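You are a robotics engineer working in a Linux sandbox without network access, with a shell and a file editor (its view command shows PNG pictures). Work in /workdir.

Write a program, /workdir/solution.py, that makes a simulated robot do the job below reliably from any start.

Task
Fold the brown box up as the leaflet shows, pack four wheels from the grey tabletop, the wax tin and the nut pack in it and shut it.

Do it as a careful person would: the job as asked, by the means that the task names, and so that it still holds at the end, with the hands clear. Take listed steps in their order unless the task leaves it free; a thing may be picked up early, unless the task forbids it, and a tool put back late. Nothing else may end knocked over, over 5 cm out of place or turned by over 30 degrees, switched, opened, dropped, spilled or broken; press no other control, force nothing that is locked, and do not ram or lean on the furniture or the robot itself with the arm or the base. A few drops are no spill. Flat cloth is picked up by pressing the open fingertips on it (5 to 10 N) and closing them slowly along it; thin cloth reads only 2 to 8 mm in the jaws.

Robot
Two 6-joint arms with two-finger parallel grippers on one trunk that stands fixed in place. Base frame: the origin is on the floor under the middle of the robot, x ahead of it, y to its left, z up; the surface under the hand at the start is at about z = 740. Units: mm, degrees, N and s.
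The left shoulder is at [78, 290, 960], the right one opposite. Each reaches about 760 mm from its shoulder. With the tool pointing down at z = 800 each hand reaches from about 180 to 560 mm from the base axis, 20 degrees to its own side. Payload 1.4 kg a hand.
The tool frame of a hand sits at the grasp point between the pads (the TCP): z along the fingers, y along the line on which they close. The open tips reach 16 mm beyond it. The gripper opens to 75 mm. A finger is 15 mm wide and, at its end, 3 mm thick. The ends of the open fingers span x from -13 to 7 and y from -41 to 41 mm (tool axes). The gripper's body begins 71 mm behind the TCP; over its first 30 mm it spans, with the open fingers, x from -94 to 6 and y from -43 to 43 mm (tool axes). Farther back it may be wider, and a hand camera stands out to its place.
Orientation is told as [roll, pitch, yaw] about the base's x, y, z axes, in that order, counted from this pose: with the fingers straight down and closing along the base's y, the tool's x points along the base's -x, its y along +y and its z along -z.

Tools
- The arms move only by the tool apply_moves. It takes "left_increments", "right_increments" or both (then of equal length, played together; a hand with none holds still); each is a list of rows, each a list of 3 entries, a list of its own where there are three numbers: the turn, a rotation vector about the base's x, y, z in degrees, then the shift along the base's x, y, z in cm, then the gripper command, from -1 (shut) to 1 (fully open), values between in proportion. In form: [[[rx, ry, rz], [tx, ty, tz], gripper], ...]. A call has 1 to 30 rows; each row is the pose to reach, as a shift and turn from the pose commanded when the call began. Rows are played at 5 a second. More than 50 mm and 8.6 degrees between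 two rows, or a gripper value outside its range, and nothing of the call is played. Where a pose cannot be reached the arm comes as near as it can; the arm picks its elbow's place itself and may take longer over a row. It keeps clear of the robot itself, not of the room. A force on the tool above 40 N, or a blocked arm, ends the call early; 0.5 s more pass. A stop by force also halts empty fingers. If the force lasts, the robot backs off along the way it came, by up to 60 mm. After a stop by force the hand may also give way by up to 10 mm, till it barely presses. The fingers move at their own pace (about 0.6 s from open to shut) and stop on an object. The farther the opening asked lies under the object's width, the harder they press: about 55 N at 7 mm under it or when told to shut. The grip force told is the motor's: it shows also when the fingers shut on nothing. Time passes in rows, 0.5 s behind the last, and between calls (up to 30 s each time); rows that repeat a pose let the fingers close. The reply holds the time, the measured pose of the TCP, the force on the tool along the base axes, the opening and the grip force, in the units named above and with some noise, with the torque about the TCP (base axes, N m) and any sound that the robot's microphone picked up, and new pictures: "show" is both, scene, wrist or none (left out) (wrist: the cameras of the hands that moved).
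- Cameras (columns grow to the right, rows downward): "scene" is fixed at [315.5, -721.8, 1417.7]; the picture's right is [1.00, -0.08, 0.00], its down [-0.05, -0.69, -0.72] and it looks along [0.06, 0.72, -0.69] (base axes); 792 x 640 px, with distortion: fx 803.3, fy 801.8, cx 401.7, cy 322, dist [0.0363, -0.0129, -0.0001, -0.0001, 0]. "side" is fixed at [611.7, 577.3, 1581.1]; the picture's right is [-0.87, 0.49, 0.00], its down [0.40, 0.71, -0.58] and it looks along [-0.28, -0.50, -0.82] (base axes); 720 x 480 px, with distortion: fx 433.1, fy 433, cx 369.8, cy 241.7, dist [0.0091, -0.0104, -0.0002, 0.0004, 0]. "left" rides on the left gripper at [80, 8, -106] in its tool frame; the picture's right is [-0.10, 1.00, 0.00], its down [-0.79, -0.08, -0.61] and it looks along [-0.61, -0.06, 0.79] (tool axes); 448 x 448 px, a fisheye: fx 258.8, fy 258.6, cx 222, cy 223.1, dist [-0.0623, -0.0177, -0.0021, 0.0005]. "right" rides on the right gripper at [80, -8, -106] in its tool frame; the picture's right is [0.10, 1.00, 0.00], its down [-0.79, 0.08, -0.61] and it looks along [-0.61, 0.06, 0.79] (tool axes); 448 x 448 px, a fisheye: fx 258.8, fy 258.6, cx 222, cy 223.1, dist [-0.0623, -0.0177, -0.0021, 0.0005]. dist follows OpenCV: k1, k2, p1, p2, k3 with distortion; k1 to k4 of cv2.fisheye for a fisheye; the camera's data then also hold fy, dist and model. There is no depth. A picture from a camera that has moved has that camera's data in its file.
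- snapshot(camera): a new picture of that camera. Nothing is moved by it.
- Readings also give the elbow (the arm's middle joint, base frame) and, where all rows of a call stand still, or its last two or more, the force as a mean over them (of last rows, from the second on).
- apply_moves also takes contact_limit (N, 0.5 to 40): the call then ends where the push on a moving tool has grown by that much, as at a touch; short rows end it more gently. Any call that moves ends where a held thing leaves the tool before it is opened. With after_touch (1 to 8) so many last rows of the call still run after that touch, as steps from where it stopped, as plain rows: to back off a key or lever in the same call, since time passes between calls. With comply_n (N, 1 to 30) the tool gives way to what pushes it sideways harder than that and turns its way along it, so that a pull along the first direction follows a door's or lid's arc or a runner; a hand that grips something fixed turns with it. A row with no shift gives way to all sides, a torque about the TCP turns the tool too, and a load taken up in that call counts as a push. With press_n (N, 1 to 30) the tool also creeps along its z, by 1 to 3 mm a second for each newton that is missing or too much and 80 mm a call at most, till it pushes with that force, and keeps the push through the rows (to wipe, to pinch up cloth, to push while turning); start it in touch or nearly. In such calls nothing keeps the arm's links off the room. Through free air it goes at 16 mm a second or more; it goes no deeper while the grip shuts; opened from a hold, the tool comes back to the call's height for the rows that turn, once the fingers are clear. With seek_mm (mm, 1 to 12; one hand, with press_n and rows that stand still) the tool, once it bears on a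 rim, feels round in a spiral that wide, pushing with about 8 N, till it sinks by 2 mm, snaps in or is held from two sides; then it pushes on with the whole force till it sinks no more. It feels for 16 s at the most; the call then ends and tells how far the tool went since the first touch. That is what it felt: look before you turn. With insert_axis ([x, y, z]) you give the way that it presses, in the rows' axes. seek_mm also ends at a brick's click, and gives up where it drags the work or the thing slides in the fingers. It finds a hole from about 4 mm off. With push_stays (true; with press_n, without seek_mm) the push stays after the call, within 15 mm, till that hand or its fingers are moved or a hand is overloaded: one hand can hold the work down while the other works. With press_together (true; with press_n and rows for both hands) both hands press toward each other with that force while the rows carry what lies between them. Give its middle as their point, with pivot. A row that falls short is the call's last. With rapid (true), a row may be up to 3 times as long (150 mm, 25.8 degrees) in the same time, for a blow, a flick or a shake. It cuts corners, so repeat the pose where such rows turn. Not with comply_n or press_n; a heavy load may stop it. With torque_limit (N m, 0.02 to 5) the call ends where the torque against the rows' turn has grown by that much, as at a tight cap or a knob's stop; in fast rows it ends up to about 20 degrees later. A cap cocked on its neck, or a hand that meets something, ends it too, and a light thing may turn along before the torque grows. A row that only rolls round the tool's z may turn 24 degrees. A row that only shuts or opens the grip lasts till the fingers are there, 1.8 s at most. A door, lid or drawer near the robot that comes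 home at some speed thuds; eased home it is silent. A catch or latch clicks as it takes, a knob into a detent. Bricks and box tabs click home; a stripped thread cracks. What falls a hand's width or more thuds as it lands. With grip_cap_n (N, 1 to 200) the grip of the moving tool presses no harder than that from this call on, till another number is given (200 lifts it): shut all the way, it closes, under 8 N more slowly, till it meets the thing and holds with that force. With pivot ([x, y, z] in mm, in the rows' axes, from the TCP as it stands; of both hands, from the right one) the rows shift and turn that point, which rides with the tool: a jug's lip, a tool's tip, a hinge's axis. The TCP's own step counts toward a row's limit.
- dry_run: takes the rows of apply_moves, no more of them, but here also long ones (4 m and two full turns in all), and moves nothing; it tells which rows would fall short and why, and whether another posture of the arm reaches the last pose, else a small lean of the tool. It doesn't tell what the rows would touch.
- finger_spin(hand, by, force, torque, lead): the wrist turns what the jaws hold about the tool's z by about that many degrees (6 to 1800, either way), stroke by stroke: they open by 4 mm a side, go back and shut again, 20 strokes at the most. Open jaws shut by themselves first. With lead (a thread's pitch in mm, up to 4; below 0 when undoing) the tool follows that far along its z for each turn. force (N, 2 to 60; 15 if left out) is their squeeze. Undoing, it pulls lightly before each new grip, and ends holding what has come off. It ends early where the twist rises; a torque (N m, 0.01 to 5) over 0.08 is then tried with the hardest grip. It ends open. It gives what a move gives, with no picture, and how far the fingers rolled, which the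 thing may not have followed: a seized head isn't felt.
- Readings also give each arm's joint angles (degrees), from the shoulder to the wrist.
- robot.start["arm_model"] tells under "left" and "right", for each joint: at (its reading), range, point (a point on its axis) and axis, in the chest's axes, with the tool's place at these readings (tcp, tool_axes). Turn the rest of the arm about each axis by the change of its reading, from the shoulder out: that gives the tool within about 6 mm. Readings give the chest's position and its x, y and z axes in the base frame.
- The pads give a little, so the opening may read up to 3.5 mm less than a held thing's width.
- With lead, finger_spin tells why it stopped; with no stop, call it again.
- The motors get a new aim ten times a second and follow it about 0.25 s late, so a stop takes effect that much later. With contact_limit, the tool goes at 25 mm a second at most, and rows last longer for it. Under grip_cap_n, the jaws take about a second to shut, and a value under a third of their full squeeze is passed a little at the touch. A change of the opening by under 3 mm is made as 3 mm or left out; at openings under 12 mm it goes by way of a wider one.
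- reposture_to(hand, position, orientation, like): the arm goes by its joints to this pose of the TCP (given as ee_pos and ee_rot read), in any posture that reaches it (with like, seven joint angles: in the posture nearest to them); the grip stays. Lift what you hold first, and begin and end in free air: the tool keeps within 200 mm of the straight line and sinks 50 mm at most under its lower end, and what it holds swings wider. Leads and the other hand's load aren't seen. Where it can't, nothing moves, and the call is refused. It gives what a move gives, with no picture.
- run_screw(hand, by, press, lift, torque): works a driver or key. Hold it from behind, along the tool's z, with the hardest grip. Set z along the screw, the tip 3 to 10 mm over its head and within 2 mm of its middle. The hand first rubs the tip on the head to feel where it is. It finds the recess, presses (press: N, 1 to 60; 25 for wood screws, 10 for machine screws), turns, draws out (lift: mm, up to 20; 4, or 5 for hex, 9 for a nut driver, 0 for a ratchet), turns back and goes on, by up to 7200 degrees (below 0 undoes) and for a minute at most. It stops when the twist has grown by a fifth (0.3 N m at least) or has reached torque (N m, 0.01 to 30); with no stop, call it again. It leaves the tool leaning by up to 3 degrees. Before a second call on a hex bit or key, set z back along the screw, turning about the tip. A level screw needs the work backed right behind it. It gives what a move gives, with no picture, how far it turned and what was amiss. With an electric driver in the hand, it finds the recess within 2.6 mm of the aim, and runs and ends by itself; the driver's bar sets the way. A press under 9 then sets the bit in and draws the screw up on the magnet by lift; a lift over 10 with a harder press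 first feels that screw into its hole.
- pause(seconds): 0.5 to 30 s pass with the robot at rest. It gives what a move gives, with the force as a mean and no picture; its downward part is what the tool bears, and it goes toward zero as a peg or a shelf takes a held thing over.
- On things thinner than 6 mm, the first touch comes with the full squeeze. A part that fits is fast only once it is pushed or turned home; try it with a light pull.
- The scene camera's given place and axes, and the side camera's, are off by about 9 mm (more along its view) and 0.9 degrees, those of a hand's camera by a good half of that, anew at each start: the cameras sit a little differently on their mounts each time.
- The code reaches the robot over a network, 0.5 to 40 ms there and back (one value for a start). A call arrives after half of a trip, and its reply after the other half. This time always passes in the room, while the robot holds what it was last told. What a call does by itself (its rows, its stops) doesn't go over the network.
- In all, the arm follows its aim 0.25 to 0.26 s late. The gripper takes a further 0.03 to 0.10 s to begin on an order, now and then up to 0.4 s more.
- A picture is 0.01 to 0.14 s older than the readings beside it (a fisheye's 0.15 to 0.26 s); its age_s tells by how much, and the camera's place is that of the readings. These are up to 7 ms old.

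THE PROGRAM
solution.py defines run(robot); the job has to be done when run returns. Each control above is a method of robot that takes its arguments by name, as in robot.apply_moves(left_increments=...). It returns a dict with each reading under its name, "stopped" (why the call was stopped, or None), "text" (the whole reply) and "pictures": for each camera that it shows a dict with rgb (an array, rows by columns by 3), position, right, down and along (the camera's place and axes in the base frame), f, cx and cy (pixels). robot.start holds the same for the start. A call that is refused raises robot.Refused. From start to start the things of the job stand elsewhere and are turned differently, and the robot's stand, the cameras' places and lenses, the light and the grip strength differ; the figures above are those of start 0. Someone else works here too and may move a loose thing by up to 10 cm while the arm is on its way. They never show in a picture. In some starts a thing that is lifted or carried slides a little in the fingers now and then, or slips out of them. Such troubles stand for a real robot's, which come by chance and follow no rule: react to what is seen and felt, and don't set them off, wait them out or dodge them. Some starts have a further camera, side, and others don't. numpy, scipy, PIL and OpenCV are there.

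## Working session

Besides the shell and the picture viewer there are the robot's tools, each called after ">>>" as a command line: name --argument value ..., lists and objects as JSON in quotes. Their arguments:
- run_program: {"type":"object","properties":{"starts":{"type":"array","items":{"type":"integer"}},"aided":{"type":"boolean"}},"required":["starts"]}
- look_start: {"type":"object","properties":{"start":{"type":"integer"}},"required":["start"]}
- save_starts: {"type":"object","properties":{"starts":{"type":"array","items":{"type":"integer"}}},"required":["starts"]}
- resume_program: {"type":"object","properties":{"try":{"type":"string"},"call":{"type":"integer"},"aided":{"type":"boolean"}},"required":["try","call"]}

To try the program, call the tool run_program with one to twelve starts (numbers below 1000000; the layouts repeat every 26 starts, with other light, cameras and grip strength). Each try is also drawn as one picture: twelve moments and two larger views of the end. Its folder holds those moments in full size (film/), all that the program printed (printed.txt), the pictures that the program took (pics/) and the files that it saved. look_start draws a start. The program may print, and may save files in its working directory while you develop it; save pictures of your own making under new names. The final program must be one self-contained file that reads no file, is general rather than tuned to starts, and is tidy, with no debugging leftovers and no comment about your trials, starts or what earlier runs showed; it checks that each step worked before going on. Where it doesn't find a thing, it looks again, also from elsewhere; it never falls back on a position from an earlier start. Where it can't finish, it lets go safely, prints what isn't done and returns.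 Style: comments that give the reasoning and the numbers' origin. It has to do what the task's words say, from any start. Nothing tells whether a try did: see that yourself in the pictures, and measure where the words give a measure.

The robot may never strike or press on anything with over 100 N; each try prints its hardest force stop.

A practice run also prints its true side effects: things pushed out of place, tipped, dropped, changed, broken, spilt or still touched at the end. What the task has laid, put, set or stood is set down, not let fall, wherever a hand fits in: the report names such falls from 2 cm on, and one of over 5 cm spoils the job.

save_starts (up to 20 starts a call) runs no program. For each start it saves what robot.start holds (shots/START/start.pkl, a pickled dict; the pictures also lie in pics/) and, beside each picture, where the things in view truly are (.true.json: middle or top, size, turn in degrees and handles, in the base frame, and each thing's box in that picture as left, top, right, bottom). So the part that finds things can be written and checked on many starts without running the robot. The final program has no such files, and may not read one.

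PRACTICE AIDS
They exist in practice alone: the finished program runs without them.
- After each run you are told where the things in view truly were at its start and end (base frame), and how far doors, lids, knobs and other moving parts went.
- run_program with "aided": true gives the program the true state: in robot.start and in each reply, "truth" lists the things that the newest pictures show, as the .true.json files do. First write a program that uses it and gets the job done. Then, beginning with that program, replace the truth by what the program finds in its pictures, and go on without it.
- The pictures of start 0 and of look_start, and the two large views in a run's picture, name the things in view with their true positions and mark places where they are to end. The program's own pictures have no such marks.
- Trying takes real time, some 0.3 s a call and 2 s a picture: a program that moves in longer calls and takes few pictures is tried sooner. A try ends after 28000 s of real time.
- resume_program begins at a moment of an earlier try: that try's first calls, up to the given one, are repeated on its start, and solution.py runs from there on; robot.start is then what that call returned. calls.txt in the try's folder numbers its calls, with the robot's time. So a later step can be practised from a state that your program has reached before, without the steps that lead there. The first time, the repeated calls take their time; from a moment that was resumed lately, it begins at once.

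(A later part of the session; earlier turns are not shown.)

```bash
cd /workdir
ls runs | tail -14; for s in 5 15 8; do echo "#### $s"; awk '/^== 7/,/^== 8/' runs/055_start$s/trace.txt | cut -c1-170; done
```

```text
053_start7
054_start12
055_start1
055_start10
055_start11
055_start12
055_start14
055_start15
055_start22
055_start23
055_start3
055_start5
055_start6
055_start8
#### 5
== 7 fold and lock the front wall (real 905)
  9 take_side:1359 r 15,-126,75 d 0,-2,-0 F -1,-0,1 w36 
  9 take_side:1360 r 15,-116,26 d -2,-1,1 F -3,-1,2 w36 
  9 take_side:1361 r 15,-116,26 d -2,1,1 F 1,0,2 w2 
  9 relax:1274 r 13,-115,27 d -0,0,0 F 2,1,-1 w2 
  9 raise_fron:1484 r 13,-109,27 d -0,0,0 F -6,-3,1 w2 
  9 carry_box:1305 r -37,-96,27 d -1,0,-1 F 0,1,-0 w2 
  9 look_at:1004 l 0,0,0 d -3,-1,-4 F -1,1,1 w73 box=425,-77,742,-51,0 sR=92 beR=-2 feR=92 feL=91
  9 observe:1016 l -312,79,220 d -0,1,-0 F 1,-1,-2 w73 
  10 OBS 430,-70,-50 -> 430,-67,-50 err [4.8 9.6 1.2] 97% 
  10 tip_box:1323 r 21,-111,48 d 1,-0,-2 F -2,-2,1 w2 
  10 raise_fron:1490 l -200,25,17 d 2,1,-1 F -1,-0,5 w0 
  10 raise_fron:1491 l -155,25,14 d -4,1,-3 F -2,1,1 w0 
  10 raise_fron:1493 r 15,-111,27 d 3,-0,-2 F 5,0,4 w2 
  10 raise_fron:1494 l -149,25,21 d 2,3,4 F -3,1,-5 w0 
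  10 raise_fron:1495 l -80,25,78 d 3,-0,2 F -5,1,2 w43 
  10 roll_front:1516 r 10,-112,27 d 3,0,-2 F 2,3,4 w2 
  10 roll_front:1517 l -70,25,85 d -3,-3,-7 F -6,-0,2 w49 
  10 roll_front:1517 l -70,25,85 d -3,-2,-7 F -5,-1,2 w49 
  10 roll_front:1517 l -70,25,85 d -2,-1,-6 F -5,-1,3 w49 
  10 roll_front:1517 l -70,25,85 d -1,-1,-4 F -3,-0,0 w49 
  10 roll_front:1517 l -62,25,84 d -6,1,-5 F -7,1,1 w53 
  10 roll_front:1517 l -62,25,84 d -5,1,-5 F -6,1,2 w53 
  10 roll_front:1517 l -62,25,84 d -5,1,-5 F -6,1,-0 w53 
  10 roll_front:1517 l -62,25,84 d -5,1,-4 F -9,1,1 w53 
  10 roll_front:1517 l -54,25,80 d -6,1,-4 F -11,1,5 w56 
  10 roll_front:1517 l -54,25,80 d -6,1,-4 F -7,2,4 w56 
  10 roll_front:1517 l -54,25,80 d -4,1,-5 F -11,1,3 w56 
  10 roll_front:1517 l -54,25,80 d -4,1,-4 F -10,2,2 w56 
  10 roll_front:1517 l -47,25,75 d -7,1,-4 F -11,1,5 w56 
  10 roll_front:1517 l -47,25,75 d -6,1,-5 F -10,2,4 w56 
  10 roll_front:1517 l -47,25,75 d -5,1,-4 F -9,2,5 w56 
  10 roll_front:1517 l -47,25,75 d -5,1,-4 F -7,1,4 w56 
  10 roll_front:1517 l -43,25,67 d -2,-0,-0 F -11,1,5 w52 
  10 roll_front:1517 l -41,25,59 d -3,-0,4 F -13,1,7 w49 
  10 roll_front:1517 l -40,25,50 d 11,1,10 F -12,0,7 w46 
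  10 roll_front:1517 l -40,25,50 d 11,0,9 F -8,0,10 w46 
  10 roll_front:1517 l -40,25,50 d 11,0,8 F -6,1,10 w46 
  10 roll_front:1517 l -40,25,50 d 11,0,6 F -6,1,10 w46 
  10 roll_front:1517 l -41,25,42 d 8,0,9 F -9,1,11 w43 
  10 roll_front:1517 l -41,25,42 d 7,0,7 F -7,0,12 w43 
  10 roll_front:1517 l -41,25,42 d 7,0,3 F -9,-1,10 w43 
  10 roll_front:1517 l -41,25,42 d 7,0,0 F -6,-1,11 w43 
  10 roll_front:1517 l -44,25,34 d 6,0,-6 F -6,-0,8 w39 
  10 roll_front:1517 l -44,25,34 d 6,0,-5 F -2,2,7 w39 
  10 roll_front:1517 l -44,25,34 d 6,-0,-5 F -2,1,5 w39 
  10 roll_front:1517 l -44,25,34 d 6,-0,-5 F -2,1,2 w39 
  10 roll_front:1518 l -83,25,24 d 4,-0,-4 F -6,1,6 w34 
  10 roll_front:1518 l -83,25,19 d 4,1,-2 F -0,1,5 w31 
  10 roll_front:1520 l -83,25,20 d 4,1,-2 F -1,1,-0 w24 
  10 roll_front:1520 l -83,25,20 d 3,1,-3 F -6,-0,2 w15 
  10 roll_front:1520 l -83,25,20 d 4,2,-2 F 3,2,2 w9 
  10 relax:1274 l -79,27,18 d -2,1,-1 F -6,-3,2 w8 
  10 roll_front:1525 r 10,-112,27 d 2,0,-2 F -0,-1,-0 w30 
  10 roll_front:1525 r 27,-113,74 d 1,-1,-3 F -1,0,-2 w30 
  10 roll_front:1525 r 148,-306,220 d 1,0,-3 F 0,-0,-1 w75 
  resync right [-1.1  0.9  2.9]
  10 look_at:1004 r 0,0,0 d -0,0,0 F 1,1,-0 w75 box=435,-83,741,-53,0 I=112 F=90 T=68 feL=90 sL=88 feR=90 sR=88
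  10 observe:1016 r 148,-306,220 d 1,1,-2 F -3,-1,-1 w75 
  11 OBS 434,-73,-51 -> 439,-73,-52 err [ 4.5 10.5  0.8] 97% T=80/68 I=100/112 sR=84/88
  11 lock_front:1533 l -83,21,18 d -1,1,-1 F -0,0,4 w9 
  11 lock_front:1534 r -79,-90,65 d -2,-1,-1 F -0,-0,2 w0 
  11 lock_front:1534 r -78,-90,49 d -3,-1,6 F 1,-5,7 w0 
  11 lock_front:1534 r -78,-90,52 d 0,-7,-1 F -1,-0,21 w0 
  11 lock_front:1535 r -78,-90,52 d 0,-7,-1 F 1,-0,22 w0 
  11 lock_front:1536 r -78,-95,82 d -3,1,1 F 0,1,-1 w0 
  11 lock_front:1537 l -83,21,18 d -1,0,-1 F -1,-0,4 w8 
  11 lock_front:1533 l -83,21,18 d -1,1,-1 F -0,0,4 w9 
  11 lock_front:1534 r -79,-90,65 d -2,-2,-1 F 0,0,1 w0 
  11 lock_front:1534 r -78,-90,49 d -3,-2,6 F 1,-1,6 w0 
  11 lock_front:1534 r -78,-90,52 d 0,-10,-4 F -1,-1,24 w0 
  11 lock_front:1535 r -78,-90,52 d 0,-10,-4 F 0,-0,24 w0 
  11 lock_front:1536 r -78,-95,82 d -2,1,1 F -0,1,-1 w0 
  11 lock_front:1537 l -83,21,18 d -1,1,-1 F -1,0,3 w8 
  11 lock_front:1533 l -83,21,18 d -1,1,-1 F -0,1,3 w9 
  11 lock_front:1534 r -79,-90,65 d -3,-3,1 F -0,-1,2 w0 
  11 lock_front:1534 r -78,-90,49 d -3,-1,6 F -0,-3,6 w0 
  11 lock_front:1534 r -78,-90,52 d 1,-9,-4 F -1,2,27 w0 
  11 lock_front:1535 r -78,-90,52 d 0,-9,-4 F -0,0,27 w0 
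  11 lock_front:1536 r -78,-95,82 d -2,1,3 F -1,0,-2 w0 
  11 lock_front:1537 l -83,21,18 d -1,1,-1 F -1,-0,3 w8 
  11 lock_front:1540 r 151,-307,220 d -0,-1,1 F -1,0,-2 w75 
  11 lock_front:1541 l -83,21,18 d -0,1,-1 F -3,-1,0 w75 
  11 lock_front:1541 l -84,50,82 d 1,-1,-3 F 1,-1,-1 w75 
  11 lock_front:1541 l -323,61,220 d 2,0,-1 F 2,0,1 w75 
  11 look_at:1004 l 0,0,0 d -2,3,-2 F -5,-1,-2 w75 box=435,-83,742,-53,0 T=72 I=107 F=90 feR=90 feL=90 sR=88 sL=88
  11 observe:1016 l -323,61,220 d -2,-0,1 F 3,1,2 w75 
  11 look_at:1004 r 0,0,0 d -0,1,-3 F -0,-1,-0 w75 box=435,-83,742,-53,0 sR=88 T=72 feR=90 I=107 F=90 beR=-2 feL=90
  11 observe:1016 r 151,-307,220 d 0,-1,1 F 1,1,-0 w75 
  12 OBS 439,-73,-52 -> 440,-73,-52 err [ 5.  10.3  1.2] 98% T=80/72 I=100/107 sR=84/88
  12 hold_front:1330 l -79,25,56 d 1,-0,-1 F 5,1,0 w40 
  12 hold_front:1331 l -78,25,16 d -1,-1,0 F -1,0,1 w40 
  12 hold_front:1332 l -78,25,16 d -1,-1,-1 F 1,0,2 w8 
  12 relax:1274 l -79,24,15 d 0,-0,0 F 1,2,3 w8 
  12 look_at:1004 r 0,0,0 d -2,-3,-5 F -1,-0,1 w75 box=434,-82,742,-53,0 I=108 F=90 T=72 feL=90 feR=90 sL=88 beR=-2 sR=88
  12 observe:1016 r 148,-308,220 d -1,-0,1 F 1,1,1 w75 
  13 OBS 440,-73,-52 -> 440,-71,-52 err [ 5.7 10.6  1.2] 100% T=80/72 I=100/108 sR=84/88
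  13 lock_front:1533 l -78,23,15 d -0,-0,-0 F 2,1,3 w9 
  13 lock_front:1534 r -71,-98,139 d 0,0,0 F 1,0,1 w0  right hand out of reach, approached as far as the arm can: row 22 (row 22: the arm would meet the other arm; short 
trying again, since a move was stopped: right hand out of reach, approached as far as the arm can: row 22 (row 22: the arm would meet the other arm; short by 12.0 mm and 
  13 let_go:979 r -71,-98,139 d -1,-2,-2 F 0,-0,0 w20  the right forearm leant on something, up to 13 N
  13 let_go:979 r -70,-105,176 d 0,0,0 F 0,1,-1 w20  right hand out of reach, approached as far as the arm can: row 4 (row 4: the arm would meet the other arm; short by 1
while the right hand let go, a move was stopped: right hand out of reach, approached as far as the arm can: row 4 (row 4: the arm would meet the other arm; short by 19.0 
  13 let_go:979 r -70,-105,176 d -0,1,2 F 0,2,0 w40 
  13 let_go:979 r -70,-114,235 d -0,0,5 F -1,-1,-2 w40 
  13 let_go:980 r 150,-309,221 d -2,-0,5 F 2,3,1 w74 
  resync right [ 1.3 -1.3 -4.9]
  13 let_go:979 l -79,25,30 d -0,-1,-0 F -2,-0,2 w29 
  13 let_go:979 l -79,25,90 d -2,-3,-5 F 1,1,-1 w29 
  13 let_go:980 l -322,62,220 d -3,-6,-4 F 4,1,2 w73 
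  resync left [6.4 1.3 4. ]
  13 look_at:1004 l 0,0,0 d -1,1,-1 F -4,-0,-1 w73 box=436,-80,741,-53,0 T=72 I=107 F=90 feR=90 feL=90 sR=88 sL=88
  13 observe:1016 l -322,62,220 d -2,0,0 F 1,1,1 w73 
  13 look_at:1004 r 0,0,0 d -0,1,2 F -0,-1,-0 w74 box=436,-80,741,-53,0 sR=88 T=72 feR=90 I=107 F=90 beR=-2 feL=90
  13 observe:1016 r 150,-309,221 d -0,-2,-0 F 0,0,-1 w74 
  14 OBS 440,-71,-52 -> 441,-70,-51 err [ 5.1 10.4  1.5] 98% T=80/72 I=100/107 sR=84/88
FAILED fold and lock the front wall it did not work in 2 tries
#### 15
== 7 fold and lock the front wall (real 866)
  7 take_side:1359 r 15,-125,75 d 2,1,0 F -3,-1,-0 w36 
  7 take_side:1360 r 15,-116,26 d -2,-2,-2 F -1,-1,1 w36 
  7 take_side:1361 r 15,-116,26 d -3,1,-2 F -1,-0,2 w2 
  7 relax:1274 r 12,-115,24 d 0,-0,0 F 2,-0,-1 w2 
  7 raise_fron:1484 r 12,-110,24 d -0,-0,1 F -2,-1,-1 w2 
  7 carry_box:1305 r -38,-91,24 d 1,0,-1 F 3,0,-1 w2 
  7 look_at:1004 l 0,0,0 d -2,-0,-2 F -0,-0,1 w74 box=426,-73,742,-50,0 sR=92 beR=-2 feR=85 feL=90
  7 observe:1016 l -312,79,221 d 1,1,2 F -1,-1,-2 w74 
  8 OBS 430,-70,-50 -> 431,-66,-49 err [5.1 6.8 0.8] 100% sR=89/92
  8 tip_box:1323 r 18,-114,45 d 2,1,-2 F -3,-2,1 w2 
  8 raise_fron:1490 l -200,25,17 d 0,1,-1 F -2,1,5 w0 
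  8 raise_fron:1491 l -155,25,14 d -4,1,-3 F -3,-0,1 w0 
  8 raise_fron:1493 r 13,-114,24 d 4,-0,-2 F 2,-3,5 w2 
  8 raise_fron:1494 l -149,25,21 d 1,3,5 F -2,1,-3 w0 
  8 raise_fron:1495 l -80,25,78 d 1,-1,-2 F -4,1,2 w43 
  8 roll_front:1516 r 10,-114,24 d 4,1,-2 F 3,4,1 w2 
  8 roll_front:1517 l -70,25,85 d -5,-3,-10 F -5,-0,1 w49 
  8 roll_front:1517 l -70,25,85 d -4,-2,-10 F -4,-1,-0 w49 
  8 roll_front:1517 l -70,25,85 d -4,-2,-8 F -4,-1,-1 w49 
  8 roll_front:1517 l -70,25,85 d 1,-1,-0 F -3,0,-3 w49 
  8 roll_front:1517 l -62,25,84 d -1,-0,1 F -7,1,2 w54 
  8 roll_front:1517 l -54,25,80 d -3,-0,0 F -6,1,6 w56 
  8 roll_front:1517 l -47,25,75 d -4,-1,-1 F -6,-1,5 w57 
  8 roll_front:1517 l -43,25,67 d -3,-1,-3 F -6,0,5 w54 
  8 roll_front:1517 l -41,25,59 d -3,0,-2 F -8,-1,7 w50 
  8 roll_front:1517 l -40,25,50 d -4,0,2 F -9,-1,8 w46 
  8 roll_front:1517 l -41,25,42 d -3,0,7 F -7,-1,8 w42 
  8 roll_front:1517 l -41,25,42 d -3,1,6 F -7,-1,11 w42 
  8 roll_front:1517 l -41,25,42 d 2,1,5 F -6,-2,10 w42 
  8 roll_front:1517 l -44,25,34 d 3,1,9 F -9,-2,13 w40 
  8 roll_front:1517 l -44,25,34 d 3,1,9 F -7,-1,15 w40 
  8 roll_front:1517 l -44,25,34 d 3,2,9 F -5,-1,15 w40 
  8 roll_front:1517 l -44,25,34 d 2,2,8 F -9,-2,16 w40 
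  8 roll_front:1518 l -83,25,24 d 3,-0,17 F -7,-0,14 w38 
  8 roll_front:1518 l -83,25,24 d 3,1,17 F -3,-1,16 w38 
  8 roll_front:1518 l -83,25,24 d 2,2,16 F -9,-1,16 w38 
  8 roll_front:1518 l -83,25,24 d 2,2,14 F -11,-3,19 w38 
  8 roll_front:1518 l -83,25,19 d 1,4,-9 F -4,-0,6 w32 
  8 roll_front:1518 l -83,25,19 d 2,3,-9 F 0,-0,4 w32 
  8 roll_front:1518 l -83,25,19 d 2,2,-9 F -1,2,2 w32 
  8 roll_front:1518 l -83,25,19 d 2,2,-8 F -1,3,1 w32 
  8 roll_front:1520 l -83,25,20 d 1,1,-4 F -5,-1,-1 w24 
  8 roll_front:1520 l -83,25,20 d 1,2,-6 F -8,-1,0 w16 
  8 roll_front:1520 l -83,25,20 d 1,2,-6 F 3,2,-1 w9 
  8 relax:1274 l -82,27,14 d -2,1,-1 F -9,-3,2 w9 
  8 roll_front:1525 r 10,-114,24 d 3,1,-1 F 2,1,-0 w30 
  8 roll_front:1525 r 27,-115,71 d 3,0,-3 F -1,1,-3 w30 
  8 roll_front:1525 r 149,-306,220 d 2,-2,-1 F 3,3,1 w75 
  8 look_at:1004 r 0,0,0 d 2,-3,1 F 0,1,0 w75 box=432,-81,741,-53,0 I=111 F=90 T=69 feL=90 sL=88 sR=89 beR=-2
  8 observe:1016 r 149,-306,220 d 0,-3,-2 F -2,0,-3 w75 
  9 OBS 435,-72,-51 -> 437,-74,-52 err [4.9 6.9 0.8] 95% T=80/69 I=100/111
  9 lock_front:1533 l -84,25,14 d -0,1,-1 F -4,-2,3 w9 
  9 lock_front:1534 r -79,-90,65 d -4,-1,-0 F -1,-1,2 w0 
  9 lock_front:1534 r -78,-90,49 d -4,-1,5 F -0,-2,5 w0 
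  9 lock_front:1534 r -78,-90,52 d -3,-7,-2 F 0,-0,22 w0 
  9 lock_front:1535 r -78,-90,52 d -3,-7,-2 F 1,-0,21 w0 
  9 lock_front:1536 r -78,-95,82 d -3,2,1 F -0,1,-1 w0 
  9 lock_front:1537 l -84,25,14 d 0,0,-1 F -3,-2,2 w9 
  9 lock_front:1533 l -84,25,14 d 0,1,-1 F -2,-1,3 w9 
  9 lock_front:1534 r -79,-90,65 d -4,-0,1 F -0,2,1 w0 
  9 lock_front:1534 r -78,-90,49 d -4,0,5 F -0,-1,5 w0 
  9 lock_front:1534 r -78,-90,52 d -2,-8,-5 F -1,2,25 w0 
  9 lock_front:1535 r -78,-90,52 d -2,-8,-5 F 0,1,25 w0 
  9 lock_front:1536 r -78,-95,82 d -3,2,2 F -1,0,-2 w0 
  9 lock_front:1537 l -84,25,14 d 0,1,-1 F -2,-0,3 w9 
  9 lock_front:1533 l -84,25,14 d 0,1,-1 F -4,-2,2 w9 
  9 lock_front:1534 r -79,-90,65 d -3,-2,-2 F 0,0,3 w0 
  9 lock_front:1534 r -78,-90,49 d -4,-3,5 F 0,-2,7 w0 
  9 lock_front:1534 r -78,-90,52 d -2,-11,-5 F -1,1,25 w0 
  9 lock_front:1535 r -78,-90,52 d -1,-11,-5 F -0,1,26 w0 
  9 lock_front:1536 r -78,-95,82 d -2,1,3 F -0,0,-1 w0 
  9 lock_front:1537 l -84,25,14 d 1,1,-1 F -2,-0,3 w9 
  9 lock_front:1540 r 152,-304,220 d -1,-1,0 F 1,-0,-2 w75 
  9 lock_front:1541 l -84,25,14 d 3,1,-1 F 1,-1,0 w74 
  9 lock_front:1541 l -85,53,78 d 4,-0,-3 F 5,3,-1 w74 
  9 lock_front:1541 l -323,64,220 d 1,-1,-0 F 4,1,2 w74 
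  9 look_at:1004 l 0,0,0 d -1,-2,-2 F -3,-1,-1 w74 box=434,-82,741,-52,0 T=75 I=104 F=90 sR=89 sL=89 beR=-2
  9 observe:1016 l -323,64,220 d 2,-1,0 F 3,1,1 w74 
  9 look_at:1004 r 0,0,0 d -1,-5,-4 F 0,-2,0 w75 box=434,-82,741,-52,0 sR=89 T=75 I=104 F=90 beR=-2 sL=89
  9 observe:1016 r 152,-304,220 d 2,-4,1 F 1,2,-0 w75 
  10 OBS 437,-74,-52 -> 439,-75,-52 err [4.7 6.5 0.1] 99% T=80/75
  10 hold_front:1330 l -79,25,56 d -1,-0,-1 F 0,0,2 w40 
  10 hold_front:1331 l -78,25,16 d -0,-1,-1 F 0,-0,2 w40 
  10 hold_front:1332 l -78,25,16 d -2,-1,-4 F -2,0,1 w9 
  10 relax:1274 l -81,24,12 d 0,-0,-0 F 3,1,3 w9 
  10 look_at:1004 r 0,0,0 d -1,-4,-4 F 0,-0,1 w75 box=432,-80,741,-52,0 I=105 F=90 T=76 sL=89 beR=-2 sR=89
  10 observe:1016 r 147,-305,220 d -1,0,2 F -3,-1,-2 w75 
  11 OBS 439,-75,-52 -> 438,-73,-52 err [5.6 6.8 0.2] 94% T=80/76 I=100/105
  11 lock_front:1533 l -78,24,12 d 0,0,-0 F 1,1,2 w9 
  11 lock_front:1534 r -66,-101,140 d 0,0,0 F 0,-1,1 w0  right hand out of reach, approached as far as the arm can: row 22 (row 22: the arm would meet the other arm; shor
trying again, since a move was stopped: right hand out of reach, approached as far as the arm can: row 22 (row 22: the arm would meet the other arm; short by 18.0 mm and 
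  11 let_go:979 r -66,-101,140 d 0,-1,-3 F 1,1,1 w20 
  11 let_go:979 r -66,-110,199 d 1,-0,-3 F -0,-1,-2 w20 
  11 let_go:980 r 149,-306,221 d -0,0,-3 F 1,1,-1 w75 
  11 let_go:979 l -78,24,27 d -1,1,-2 F -0,1,1 w29 
  11 let_go:979 l -78,24,87 d -3,-1,-7 F 6,1,-2 w29 
  11 let_go:980 l -322,65,220 d -2,-2,-3 F 2,2,1 w75 
  resync left [2.8 0.  3.2]
  11 look_at:1004 l 0,0,0 d 2,-4,-0 F -2,1,-0 w75 box=434,-77,741,-52,0 T=76 I=103 F=90 sR=89 sL=89 beR=-2
  11 observe:1016 l -322,65,220 d 0,-1,1 F 3,1,1 w75 
  11 look_at:1004 r 0,0,0 d -1,-4,-3 F 0,-2,0 w75 box=434,-77,741,-52,0 sR=89 T=76 I=103 F=90 beR=-2 sL=89
  11 observe:1016 r 149,-306,221 d 2,0,2 F 1,3,0 w75 
  12 OBS 438,-73,-52 -> 439,-71,-52 err [5.2 6.4 0.3] 100% T=80/76
FAILED fold and lock the front wall it did not work in 2 tries
#### 8
== 7 fold and lock the front wall (real 744)
  7 take_side:1359 r 15,-127,75 d -1,-1,0 F -2,-1,1 w36 
  7 take_side:1360 r 15,-117,26 d -1,-1,1 F -0,-1,1 w36 
  7 take_side:1361 r 15,-117,26 d -2,1,0 F 0,0,2 w2 
  7 relax:1274 r 13,-116,26 d -1,0,1 F 3,-1,-1 w2 
  7 raise_fron:1484 r 13,-110,26 d -2,0,2 F -4,-2,1 w2 
  7 carry_box:1305 r -36,-95,26 d -1,1,1 F 1,1,-2 w2 
  7 look_at:1004 l 0,0,0 d -2,4,-3 F 1,1,1 w73 box=441,-73,742,-51,0 sR=92 beR=-2 feR=87 feL=92
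  7 observe:1016 l -313,79,220 d 0,-1,1 F 2,2,-1 w73 
  8 OBS 430,-70,-50 -> 430,-63,-50 err [-10.7  10.    1.3] 100% 
  8 tip_box:1323 r 23,-114,46 d 2,0,-2 F -2,-1,0 w2 
  8 raise_fron:1490 l -200,25,17 d 0,1,-2 F 0,-0,2 w0 
  8 raise_fron:1491 l -155,25,14 d -3,1,-4 F -3,1,1 w0 
  8 raise_fron:1493 r 18,-114,26 d 4,-0,-0 F 6,3,2 w2 
  8 raise_fron:1494 l -149,25,21 d 3,3,4 F -2,1,-4 w0 
  8 raise_fron:1495 l -80,25,78 d 5,-1,5 F -5,1,1 w43 
  8 roll_front:1516 r 11,-115,26 d 3,-1,-1 F 1,0,4 w2 
  8 roll_front:1517 l -70,25,85 d -0,-3,-2 F -9,-1,2 w48 
  8 roll_front:1517 l -62,25,84 d -0,-3,-2 F -8,-1,5 w54 
  8 roll_front:1517 l -54,25,80 d -2,-3,-4 F -7,0,5 w57 
  8 roll_front:1517 l -47,25,75 d -5,-3,-4 F -4,-2,6 w57 
  8 roll_front:1517 l -47,25,75 d -4,-2,-5 F -6,-1,6 w57 
  8 roll_front:1517 l -47,25,75 d -4,-2,-5 F -8,1,6 w57 
  8 roll_front:1517 l -47,25,75 d -4,-1,-5 F -6,-1,5 w57 
  8 roll_front:1517 l -43,25,67 d -5,-1,-4 F -8,-2,6 w54 
  8 roll_front:1517 l -43,25,67 d -5,-0,-4 F -7,-0,6 w54 
  8 roll_front:1517 l -43,25,67 d -5,0,-4 F -4,-1,5 w54 
  8 roll_front:1517 l -43,25,67 d -4,0,-4 F -7,-2,6 w54 
  8 roll_front:1517 l -41,25,59 d -6,-0,2 F -9,-1,7 w49 
  8 roll_front:1517 l -41,25,59 d -6,0,0 F -9,-1,8 w49 
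  8 roll_front:1517 l -41,25,59 d -6,0,-1 F -10,-2,9 w49 
  8 roll_front:1517 l -40,25,50 d 7,2,3 F -10,-2,7 w46 
  8 roll_front:1517 l -40,25,50 d 7,2,3 F -4,-0,8 w46 
  8 roll_front:1517 l -40,25,50 d 7,1,2 F -9,-1,7 w46 
  8 roll_front:1517 l -40,25,50 d 7,2,2 F -1,-1,7 w46 
  8 roll_front:1517 l -41,25,42 d 4,1,6 F -11,0,7 w43 
  8 roll_front:1517 l -41,25,42 d 4,1,5 F -6,-0,9 w43 
  8 roll_front:1517 l -41,25,42 d 4,0,4 F -8,-0,9 w43 
  8 roll_front:1517 l -44,25,34 d 3,1,8 F -9,-1,10 w40 
  8 roll_front:1517 l -44,25,34 d 3,1,7 F -5,-1,10 w40 
  8 roll_front:1517 l -44,25,34 d 3,2,3 F -6,-2,11 w39 
  8 roll_front:1518 l -83,25,24 d 3,-1,0 F -7,-1,8 w36 
  8 roll_front:1518 l -83,25,19 d 2,1,2 F -2,-0,6 w31 
  8 roll_front:1520 l -83,25,20 d 3,0,1 F -6,-0,4 w25 
  8 roll_front:1520 l -83,25,20 d 4,2,1 F -9,-2,3 w18 
  8 roll_front:1520 l -83,25,20 d 4,2,2 F 4,2,4 w9 
  8 relax:1274 l -79,27,22 d -2,-0,-1 F -6,-2,4 w9 
  8 roll_front:1525 r 11,-115,26 d 1,-2,-4 F -1,-2,2 w30 
  8 roll_front:1525 r 28,-116,73 d 1,-1,-3 F 1,3,-1 w30 
  8 roll_front:1525 r 150,-307,221 d 1,-1,-3 F 3,3,2 w75 
  resync right [-0.3  1.5  3.2]
  8 look_at:1004 r 0,0,0 d 2,-1,1 F 1,2,1 w75 box=448,-83,741,-53,0 I=109 F=90 T=71 feL=90 sL=88 sR=89 beR=-2
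  8 observe:1016 r 150,-307,221 d 0,-1,-2 F -3,-2,-1 w75 
  9 OBS 436,-71,-51 -> 438,-72,-53 err [-10.4  10.5   0.3] 100% T=80/71 I=100/109 sR=85/89
  9 lock_front:1533 l -82,25,22 d -1,-0,-1 F -4,-1,3 w9 
  9 lock_front:1534 r -79,-90,65 d -1,-1,-1 F 0,-1,3 w0 
  9 lock_front:1534 r -78,-90,49 d -1,-1,7 F 1,0,10 w0 
  9 lock_front:1534 r -78,-90,52 d -1,-8,-0 F 0,-1,23 w0 
  9 lock_front:1535 r -78,-90,52 d -2,-8,-0 F 0,-1,23 w0 
  9 lock_front:1536 r -78,-95,82 d -0,0,1 F -0,2,-2 w0 
  9 lock_front:1537 l -82,25,22 d -1,0,-1 F -2,-0,4 w9 
  9 lock_front:1533 l -82,25,22 d -1,0,-1 F -2,-1,5 w9 
  9 lock_front:1534 r -79,-90,65 d -2,-2,-0 F 1,-0,2 w0 
  9 lock_front:1534 r -78,-90,49 d -2,-2,7 F 0,-2,8 w0 
  9 lock_front:1534 r -78,-90,52 d -1,-11,-3 F -1,2,24 w0 
  9 lock_front:1535 r -78,-90,52 d -2,-11,-4 F -1,1,24 w0 
  9 lock_front:1536 r -78,-95,82 d -0,0,1 F 1,0,-2 w0 
  9 lock_front:1537 l -82,25,22 d -1,0,-1 F -2,0,4 w9 
  9 lock_front:1533 l -82,25,22 d -1,-0,-1 F -2,-0,4 w9 
  9 lock_front:1534 r -79,-90,65 d -2,-1,-0 F 1,-1,1 w0 
  9 lock_front:1534 r -78,-90,49 d -1,-1,7 F 1,-2,9 w0 
  9 lock_front:1534 r -78,-90,52 d -3,-11,-4 F -0,1,26 w0 
  9 lock_front:1535 r -78,-90,52 d -3,-11,-4 F 0,0,27 w0 
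  9 lock_front:1536 r -78,-95,82 d -1,-0,2 F 0,2,-2 w0 
  9 lock_front:1537 l -82,25,22 d -1,-0,-1 F -2,-1,4 w9 
  9 lock_front:1540 r 155,-304,221 d 0,-0,0 F 0,1,-1 w74 
  9 lock_front:1541 l -82,25,22 d 1,-1,-0 F -0,-0,1 w74 
  9 lock_front:1541 l -83,53,86 d 2,0,-2 F -1,-1,-1 w74 
  9 lock_front:1541 l -323,59,220 d 0,-1,-2 F 3,1,1 w74 
  9 look_at:1004 l 0,0,0 d -2,2,-1 F -2,-0,0 w74 box=449,-83,741,-53,0 T=70 I=109 F=90 feR=90 feL=90 sR=89 sL=88
  9 observe:1016 l -323,59,220 d 0,-2,-0 F 3,2,1 w74 
  9 look_at:1004 r 0,0,0 d 1,-4,-3 F -1,-1,-0 w74 box=449,-83,741,-53,0 sR=89 T=70 feR=90 I=109 F=90 beR=-2 feL=90
  9 observe:1016 r 155,-304,221 d 1,1,1 F -1,2,-1 w74 
  10 OBS 438,-72,-53 -> 438,-73,-52 err [-11.3  10.4   0.6] 100% T=80/70 I=100/109
  10 hold_front:1330 l -79,25,56 d 0,-2,0 F 1,0,2 w40 
  10 hold_front:1331 l -79,25,16 d 0,-2,-0 F 1,-0,2 w40 
  10 hold_front:1332 l -79,25,16 d 0,-2,-2 F -0,0,2 w8 
  10 relax:1274 l -78,23,14 d 0,-0,-0 F 0,1,4 w8 
  10 look_at:1004 r 0,0,0 d 0,-2,-3 F -0,-0,1 w74 box=449,-84,742,-53,0 I=110 F=90 T=71 feL=90 feR=90 sL=88 beR=-2 sR=88
  10 observe:1016 r 153,-305,221 d -1,-1,1 F -1,0,-1 w74 
  11 OBS 438,-73,-52 -> 439,-73,-53 err [-10.5  11.    0.4] 99% T=80/71 I=100/110
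  11 lock_front:1533 l -79,22,14 d -0,-0,-0 F -3,1,2 w9 
  11 lock_front:1534 r -55,-104,143 d 0,0,0 F 1,0,0 w4  right hand out of reach, approached as far as the arm can: row 21 (row 21: the arm would meet the other arm; short
trying again, since a move was stopped: right hand out of reach, approached as far as the arm can: row 21 (row 21: the arm would meet the other arm; short by 16.0 mm and 
  11 let_go:979 r -55,-104,143 d -1,-1,-1 F 0,-0,1 w24 
  11 let_go:979 r -56,-107,143 d 0,0,0 F 0,1,0 w24  right hand out of reach, approached as far as the arm can: row 2 (row 2: the arm would meet the other arm; short by 18
while the right hand let go, a move was stopped: right hand out of reach, approached as far as the arm can: row 2 (row 2: the arm would meet the other arm; short by 18.0 
  11 let_go:979 r -56,-107,143 d 0,-0,0 F 1,1,-1 w44 
  11 let_go:979 r -56,-113,168 d 0,0,0 F -1,0,-2 w44  right hand out of reach, approached as far as the arm can: row 3 (row 3: the arm would meet the other arm; short by 
while the right hand let go, a move was stopped: right hand out of reach, approached as far as the arm can: row 3 (row 3: the arm would meet the other arm; short by 14.0 
  11 let_go:979 r -56,-113,168 d 1,1,1 F -0,1,-1 w64 
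  11 let_go:979 r -57,-121,227 d 1,1,5 F -0,-0,-3 w64 
  11 let_go:980 r 153,-305,221 d 0,1,5 F -0,-0,-0 w73 
  resync right [-0.8 -0.4 -5.4]
  11 let_go:979 l -79,23,30 d 2,-1,2 F -3,1,1 w29 
  11 let_go:979 l -79,23,90 d -1,1,-2 F -5,-1,-1 w29 
  11 let_go:980 l -324,60,220 d -1,-0,-0 F 4,2,1 w73 
  11 look_at:1004 l 0,0,0 d 0,3,-0 F -3,-0,-1 w73 box=466,-33,742,-40,0 I=64 T=49 feR=88 F=53 sR=83 feL=87 sL=83 beR=-2
  11 observe:1016 l -324,60,220 d -0,-0,0 F 3,1,-0 w73 
  11 look_at:1004 r 0,0,0 d 1,-3,-4 F -1,-3,-1 w73 box=466,-33,742,-40,0 sR=83 feR=88 beR=-2 I=64 T=49 F=53 feL=87
  11 observe:1016 r 153,-305,221 d 2,0,2 F -1,1,-1 w73 
  12 look_at:1004 l 0,0,0 d 1,3,-0 F -1,0,1 w73 box=466,-33,742,-40,0 I=64 T=49 feR=88 F=53 sR=83 feL=87 sL=83 beR=-2
  12 observe:1016 l -324,60,220 d -1,-1,0 F 1,-0,0 w73 
  12 look_at:1004 r 0,0,0 d 1,-1,-0 F 1,-2,-2 w73 box=466,-33,742,-40,0 sR=83 feR=88 T=49 I=64 beR=-2 feL=87 F=53
  12 observe:1016 r 153,-305,221 d -0,-2,1 F 0,1,1 w73 
  13 OBS 439,-73,-53 -> 439,-73,-53 err [-27.5 -40.  -12.6] 59% F=90/53 T=80/49 I=100/64
FAILED fold and lock the front wall the box was not found again in the shape that it should have
```

```bash
cd /workdir && for s in 12 22 3 23 6 14 11; do echo "#### $s"; awk '/^== 7/,/^== 8/' runs/055_start$s/trace.txt | grep -E "OBS|heard|click|lock_front:153[45]|relax|stopped|tool" | tail -n +3 | cut -c1-130 | head -12; done
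```

```text
#### 12
  9 relax:1274 l -79,28,22 d -1,1,-0 F -0,0,2 w8 
  10 OBS 437,-69,-51 -> 441,-71,-53 err [-2.7  3.2  0.2] 99% T=80/71 I=100/109
  10 lock_front:1534 r -79,-90,65 d -2,-1,-1 F 1,1,3 w0 
  10 lock_front:1534 r -78,-90,49 d -2,-2,6 F 1,-2,7 w0 
  10 lock_front:1534 r -78,-90,52 d -1,-8,-2 F 0,-1,22 w0  heard: click, click
  10 lock_front:1535 r -78,-90,52 d -1,-8,-2 F 0,-2,21 w0 
  11 OBS 441,-71,-53 -> 443,-71,-52 err [-2.4  2.7 -0.1] 98% 
#### 22
  8 relax:1274 l -81,29,22 d -1,-0,-1 F -4,-2,3 w8 
  9 OBS 438,-72,-52 -> 441,-73,-53 err [-13.2   1.8   0.2] 100% T=80/70 I=100/110
  9 lock_front:1534 r -79,-90,65 d -1,-1,-1 F 1,-1,1 w0 
  9 lock_front:1534 r -78,-90,49 d -1,-1,6 F 1,-1,8 w0 
  9 lock_front:1534 r -78,-90,52 d -1,-8,-2 F 0,-0,21 w0  heard: click, click
  9 lock_front:1535 r -78,-90,52 d -1,-8,-2 F -0,-0,22 w0 
  10 OBS 441,-73,-53 -> 442,-74,-52 err [-13.    1.4   0.5] 100% 
#### 3
  9 relax:1274 l -82,27,22 d -2,1,-0 F -6,-2,1 w8 
  10 OBS 437,-69,-51 -> 438,-70,-52 err [1.2 6.7 0.7] 94% T=80/69 I=100/111
  10 lock_front:1534 r -79,-90,65 d -3,-1,1 F 1,1,1 w0 
  10 lock_front:1534 r -78,-90,49 d -3,-1,6 F -1,-1,7 w0 
  10 lock_front:1534 r -78,-90,52 d -1,-7,-2 F -1,0,23 w0  heard: click, click
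  10 lock_front:1535 r -78,-90,52 d -1,-7,-2 F -1,1,22 w0 
  11 OBS 438,-70,-52 -> 441,-72,-52 err [1.6 5.7 0.2] 100% 
#### 23
  8 relax:1274 l -79,27,22 d -1,-0,-1 F -6,-3,3 w8 
  9 OBS 440,-65,-51 -> 440,-67,-52 err [-10.8   5.5  -0.3] 99% T=80/70 I=100/110
  9 lock_front:1534 r -79,-90,65 d -3,-1,-1 F 1,-0,3 w0 
  9 lock_front:1534 r -78,-90,49 d -2,-2,6 F 1,-1,7 w0 
  9 lock_front:1534 r -78,-90,52 d -3,-9,-3 F -0,0,21 w0  heard: click, click
  9 lock_front:1535 r -78,-90,52 d -3,-9,-3 F 0,-0,22 w0 
  10 OBS 440,-67,-52 -> 441,-67,-52 err [-10.6   5.2   0. ] 99% sR=85/89
#### 6
#### 14
#### 11
  8 relax:1274 l -81,26,12 d -1,-0,-1 F -6,-2,2 w8 
  9 OBS 439,-69,-51 -> 439,-69,-52 err [-6.9  1.8  0.3] 99% T=80/69 I=100/111
  9 lock_front:1534 r -79,-90,65 d 0,0,-1 F 1,1,1 w0 
  9 lock_front:1534 r -78,-90,49 d -1,-1,5 F 1,0,8 w0 
  9 lock_front:1534 r -78,-90,52 d 0,-7,-3 F 0,-1,22 w0  heard: click, click
  9 lock_front:1535 r -78,-90,52 d 0,-7,-3 F -1,-0,23 w0 
  10 OBS 439,-69,-52 -> 442,-70,-52 err [-6.2  2.  -0.5] 100% 
```

```bash
cd /workdir && for s in 1 10; do echo "#### $s"; awk '/^== 7/,/^== 8/' runs/055_start$s/trace.txt | tail -n +14 | cut -c1-150 | uniq | awk 'NR<=42' ; done
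```

```text
#### 1
  8 raise_fron:1493 r 18,-116,25 d 5,0,-1 F 4,2,4 w2 
  8 raise_fron:1494 l -149,25,21 d 2,3,3 F -3,2,-5 w0 
  8 raise_fron:1495 l -80,25,78 d 5,1,6 F -5,-1,2 w43 
  8 roll_front:1516 r 12,-118,25 d 5,1,-0 F 3,3,1 w2 
  8 roll_front:1517 l -70,25,85 d 1,-4,-2 F -6,-1,2 w49 
  8 roll_front:1517 l -62,25,84 d 0,-5,-3 F -7,-1,4 w54 
  8 roll_front:1517 l -54,25,80 d -2,-5,-4 F -6,-2,5 w56 
  8 roll_front:1517 l -54,25,80 d -1,-5,-5 F -5,-1,6 w56 
  8 roll_front:1517 l -54,25,80 d -2,-2,-4 F -6,-2,3 w56 
  8 roll_front:1517 l -47,25,75 d -6,-2,-2 F -4,-2,5 w56 
  8 roll_front:1517 l -47,25,75 d -4,-2,-4 F -2,-2,6 w56 
  8 roll_front:1517 l -47,25,75 d -4,-2,-4 F -5,-3,5 w56 
  8 roll_front:1517 l -47,25,75 d -4,-2,-4 F -3,-3,6 w56 
  8 roll_front:1517 l -43,25,67 d -5,-2,-4 F -5,-3,5 w54 
  8 roll_front:1517 l -43,25,67 d -4,-2,-5 F -8,-4,6 w54 
  8 roll_front:1517 l -43,25,67 d -4,-2,-5 F -7,-4,5 w54 
  8 roll_front:1517 l -43,25,67 d -4,-1,-4 F -2,-2,4 w53 
  8 roll_front:1517 l -41,25,59 d -3,1,1 F -6,-2,6 w49 
  8 roll_front:1517 l -40,25,50 d -0,2,7 F -8,-2,7 w46 
  8 roll_front:1517 l -40,25,50 d -1,2,5 F -10,-4,11 w46 
  8 roll_front:1517 l -41,25,42 d 3,3,9 F -9,-3,9 w42 
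  8 roll_front:1517 l -41,25,42 d 3,2,8 F -8,-5,13 w42 
  8 roll_front:1517 l -41,25,42 d 3,2,8 F -6,-3,13 w42 
  8 roll_front:1517 l -41,25,42 d 2,2,6 F -10,-3,14 w42 
  8 roll_front:1517 l -44,25,34 d 4,2,11 F -9,-4,15 w41 
  8 roll_front:1517 l -44,25,34 d 3,1,11 F -9,-3,16 w41 
  8 roll_front:1517 l -44,25,34 d 3,1,10 F -10,-3,16 w41 
  8 roll_front:1517 l -44,25,34 d 3,1,10 F -5,-2,16 w41 
  8 roll_front:1518 l -83,25,24 d 3,0,19 F -8,-1,15 w38 
  8 roll_front:1518 l -83,25,24 d 3,0,19 F -4,-1,17 w38 
  8 roll_front:1518 l -83,25,24 d 3,1,17 F -3,-2,17 w38 
  8 roll_front:1518 l -83,25,24 d 2,1,-5 F -2,-1,6 w36 
  8 roll_front:1518 l -83,25,19 d 0,2,-11 F 0,0,5 w32 
  8 roll_front:1518 l -83,25,19 d 0,1,-11 F 2,-0,3 w32 
  8 roll_front:1518 l -83,25,19 d 0,-0,-11 F -4,-0,-0 w32 
  8 roll_front:1518 l -83,25,19 d 0,-1,-10 F -0,1,-1 w32 
  8 roll_front:1520 l -83,25,20 d -2,-2,-9 F -4,-0,-1 w24 
  8 roll_front:1520 l -81,30,26 d 0,0,0 F -1,-0,0 w14  stopped in row 6 (left hand): the held thing left the tool; the commanded pose is now the measu
trying again, since a move was stopped: stopped in row 6 (left hand): the held thing left the tool; the commanded pose is now the measured one
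  8 let_go:979 r 18,-116,41 d 3,2,-2 F 1,-0,1 w22 
  8 let_go:979 r 39,-117,98 d 2,-0,-5 F -1,0,-2 w22 
  8 let_go:980 r 153,-308,220 d 2,-1,-4 F 2,2,0 w75 
#### 10
  7 raise_fron:1493 r 16,-116,25 d 3,0,-1 F 4,-1,3 w2 
  7 raise_fron:1494 l -149,25,21 d 2,4,5 F -3,1,-6 w0 
  7 raise_fron:1495 l -80,25,78 d 5,0,5 F -5,0,1 w43 
  7 roll_front:1516 r 12,-117,25 d 3,1,-1 F -1,-1,4 w2 
  7 roll_front:1517 l -70,25,85 d -1,-2,-2 F -7,-1,2 w48 
  7 roll_front:1517 l -62,25,84 d -0,-4,-2 F -8,-0,5 w53 
  7 roll_front:1517 l -54,25,80 d -1,-4,-4 F -9,-1,6 w56 
  7 roll_front:1517 l -54,25,80 d -1,-3,-4 F -4,-1,3 w56 
  7 roll_front:1517 l -47,25,75 d -5,-3,-3 F -3,-1,7 w56 
  7 roll_front:1517 l -47,25,75 d -4,-1,-4 F -1,-1,6 w56 
  7 roll_front:1517 l -43,25,67 d -5,-2,-3 F -6,-2,8 w53 
  7 roll_front:1517 l -43,25,67 d -5,-1,-3 F -7,-1,7 w53 
  7 roll_front:1517 l -43,25,67 d -5,-0,-4 F -8,-1,7 w53 
  7 roll_front:1517 l -41,25,59 d -7,-0,0 F -8,-1,8 w49 
  7 roll_front:1517 l -41,25,59 d -6,-1,-2 F -8,-2,9 w49 
  7 roll_front:1517 l -41,25,59 d -1,0,-2 F -9,-3,8 w49 
  7 roll_front:1517 l -40,25,50 d 5,2,3 F -9,-2,7 w46 
  7 roll_front:1517 l -40,25,50 d 5,2,3 F -8,-1,7 w46 
  7 roll_front:1517 l -40,25,50 d 5,2,2 F -9,-1,8 w46 
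  7 roll_front:1517 l -41,25,42 d 3,1,6 F -11,-1,9 w43 
  7 roll_front:1517 l -41,25,42 d 3,1,5 F -9,-2,9 w43 
  7 roll_front:1517 l -44,25,34 d 2,2,9 F -12,-3,12 w40 
  7 roll_front:1517 l -44,25,34 d 2,1,6 F -4,-1,12 w39 
  7 roll_front:1517 l -44,25,34 d 2,2,-2 F -7,-1,9 w39 
  7 roll_front:1518 l -83,25,24 d 1,-1,2 F -2,-0,8 w35 
  7 roll_front:1518 l -83,25,19 d 1,2,3 F -4,0,9 w31 
  7 roll_front:1520 l -72,30,39 d 0,0,0 F 1,1,0 w25  stopped in row 5 (left hand): the held thing left the tool; the commanded pose is now the measure
trying again, since a move was stopped: stopped in row 5 (left hand): the held thing left the tool; the commanded pose is now the measured one
  7 let_go:979 r 18,-116,40 d 1,-0,-1 F 1,-0,1 w22 
  7 let_go:979 r 39,-117,97 d 1,1,-4 F -1,-0,-2 w22 
  7 let_go:980 r 151,-309,221 d 1,1,-4 F 2,3,0 w75 
  resync right [-1.2  0.2  3.6]
  7 let_go:979 l -72,30,39 d 4,1,-1 F 2,1,-1 w43 
  7 let_go:979 l -72,42,97 d -4,-2,-6 F -0,-0,-2 w44 
  7 let_go:980 l -317,67,220 d 0,-1,-1 F 3,3,1 w75  heard: thud
  7 look_at:1004 l 0,0,0 d -2,0,-2 F -4,-0,-3 w75 box=465,27,743,-13,1 I=37 T=53 feR=86 F=51 sR=83 feL=86 sL=82 beR=-3
  7 observe:1016 l -317,67,220 d -0,0,0 F 4,1,0 w75 
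  7 look_at:1004 r 0,0,0 d -0,0,-1 F -1,-3,-0 w75 box=465,27,743,-13,1 sR=83 feR=86 beR=-3 I=37 T=53 feL=86 F=51
  7 observe:1016 r 151,-309,221 d -0,0,1 F 2,3,1 w75 
  8 OBS 436,-69,-51 -> 466,29,-13 err [ 0.9  2.  -0.2] 89% F=85/51 T=8/53 I=7/37 feL=90/86 sR=81/83
trying again, since the right hand does not reach [457. -98. 829.]
  8 look_at:1004 l -0,0,0 d -2,4,-4 F -3,0,-1 w75 box=465,27,743,-13,1 I=37 T=53 feL=86 F=51 feR=86 sL=82 sR=83
```

```bash
cd /workdir && for s in 11 12; do echo "#### $s"; awk '/^== 15/,/^== 16/' runs/055_start$s/trace.txt | grep -E "^  (pick|set) |trying|OBS|heard" | cut -c1-130 ; done; grep -h "40 N\|force" runs/055_start{5,3}/trace.txt | cut -c1-220 | head; ls runs/055_start11 runs/055_start11/film | head -80 | tr '\n' ' '
```

```text
#### 11
  pick wheel 356,405 0,20,20,75
  set wheel 359,-89 err 4,3 z 757.0 tilt 0 short 2.8 slid -4,0,2
  pick wheel 353,-77 0,310,20,69
  set wheel 305,-46 err -2,10 z 757.0 tilt 0 short -1.7 slid -7,-1,2
  pick wheel 392,259 0,350,20,75
  set wheel 432,-0 err 7,-1 z 757.0 tilt 0 short 3.6 slid -2,-0,1
  pick wheel 307,300 0,340,20,75
  set wheel 380,44 err 7,-1 z 757.0 tilt 0 short 3.1 slid -3,-1,1
  pick wax tin 375,-408 0,340,20,75
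  set wax tin 348,-5 err 4,1 z 756.0 tilt 0 short 1.6 slid -3,-1,1
  pick nut pack 434,-489 0,333,20,75
  set nut pack 397,-46 err 3,-2 z 754.0 tilt 0 short 0.7 slid -6,-0,2
#### 12
  pick wheel 412,360 0,10,20,75
  set wheel 360,-91 err -0,3 z 757.0 tilt 0 short 0.6 slid -7,-1,2
  pick wheel 431,242 0,350,20,75
  set wheel 307,-47 err 1,3 z 757.0 tilt 0 short 1.2 slid -7,-1,3
  pick wheel 356,-78 0,310,20,69
  set wheel 434,-1 err -5,3 z 757.0 tilt 0 short -2.1 slid -7,-1,2
  pick wheel 350,282 0,0,20,75
  set wheel 382,42 err -1,1 z 757.0 tilt 0 short 0.5 slid -8,-1,3
  pick wax tin 375,-391 0,340,20,75
  set wax tin 349,-6 err 2,-4 z 756.0 tilt 0 short 1.0 slid -5,-0,2
  pick nut pack 434,-472 0,336,20,75
  set nut pack 399,-47 err -1,-4 z 754.0 tilt 0 short 1.6 slid -4,0,2
  3 take_side:1360 r -6,-143,29 d 0,0,0 F 1,-0,-1 w36  stopped in row 5 (right hand): the force on the tool passed its limit at 40 N (the readings are from after the stop); the commanded pose is now the measured one
trying again, since a move was stopped: stopped in row 5 (right hand): the force on the tool passed its limit at 40 N (the readings are from after the stop); the commanded pose is now the measured one
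  2 take_side:1360 r -6,-143,29 d 0,0,0 F 0,-0,0 w36  stopped in row 5 (right hand): the force on the tool passed its limit at 40 N (the readings are from after the stop); the commanded pose is now the measured one
trying again, since a move was stopped: stopped in row 5 (right hand): the force on the tool passed its limit at 40 N (the readings are from after the stop); the commanded pose is now the measured one
runs/055_start11: calls.txt film film.png obs01.pkl obs02.pkl obs03.pkl obs04.pkl obs05.pkl obs06.pkl obs07.pkl obs08.pkl obs09.pkl obs10.pkl obs11.pkl obs12.pkl obs13.pkl obs14.pkl obs15.pkl obs16.pkl obs17.pkl obs18.pkl obs19.pkl obs20.pkl obs21.pkl obs22.pkl obs23.pkl obs24.pkl obs25.pkl obs26.pkl obs27.pkl obs28.pkl pics printed.txt s1.pkl s10.pkl s11.pkl s12.pkl s13.pkl s14.pkl s15.pkl s16.pkl s17.pkl s2.pkl s3.pkl s4.pkl s5.pkl s6.pkl s7.pkl s8.pkl s9.pkl saved.txt solution.py trace.txt  runs/055_start11/film: 00_0s.png 01_72s.png 02_163s.png 03_232s.png 04_401s.png 05_550s.png 06_667s.png 07_806s.png 08_974s.png 09_1139s.png 10_1275s.png 11_1393s.png 
```

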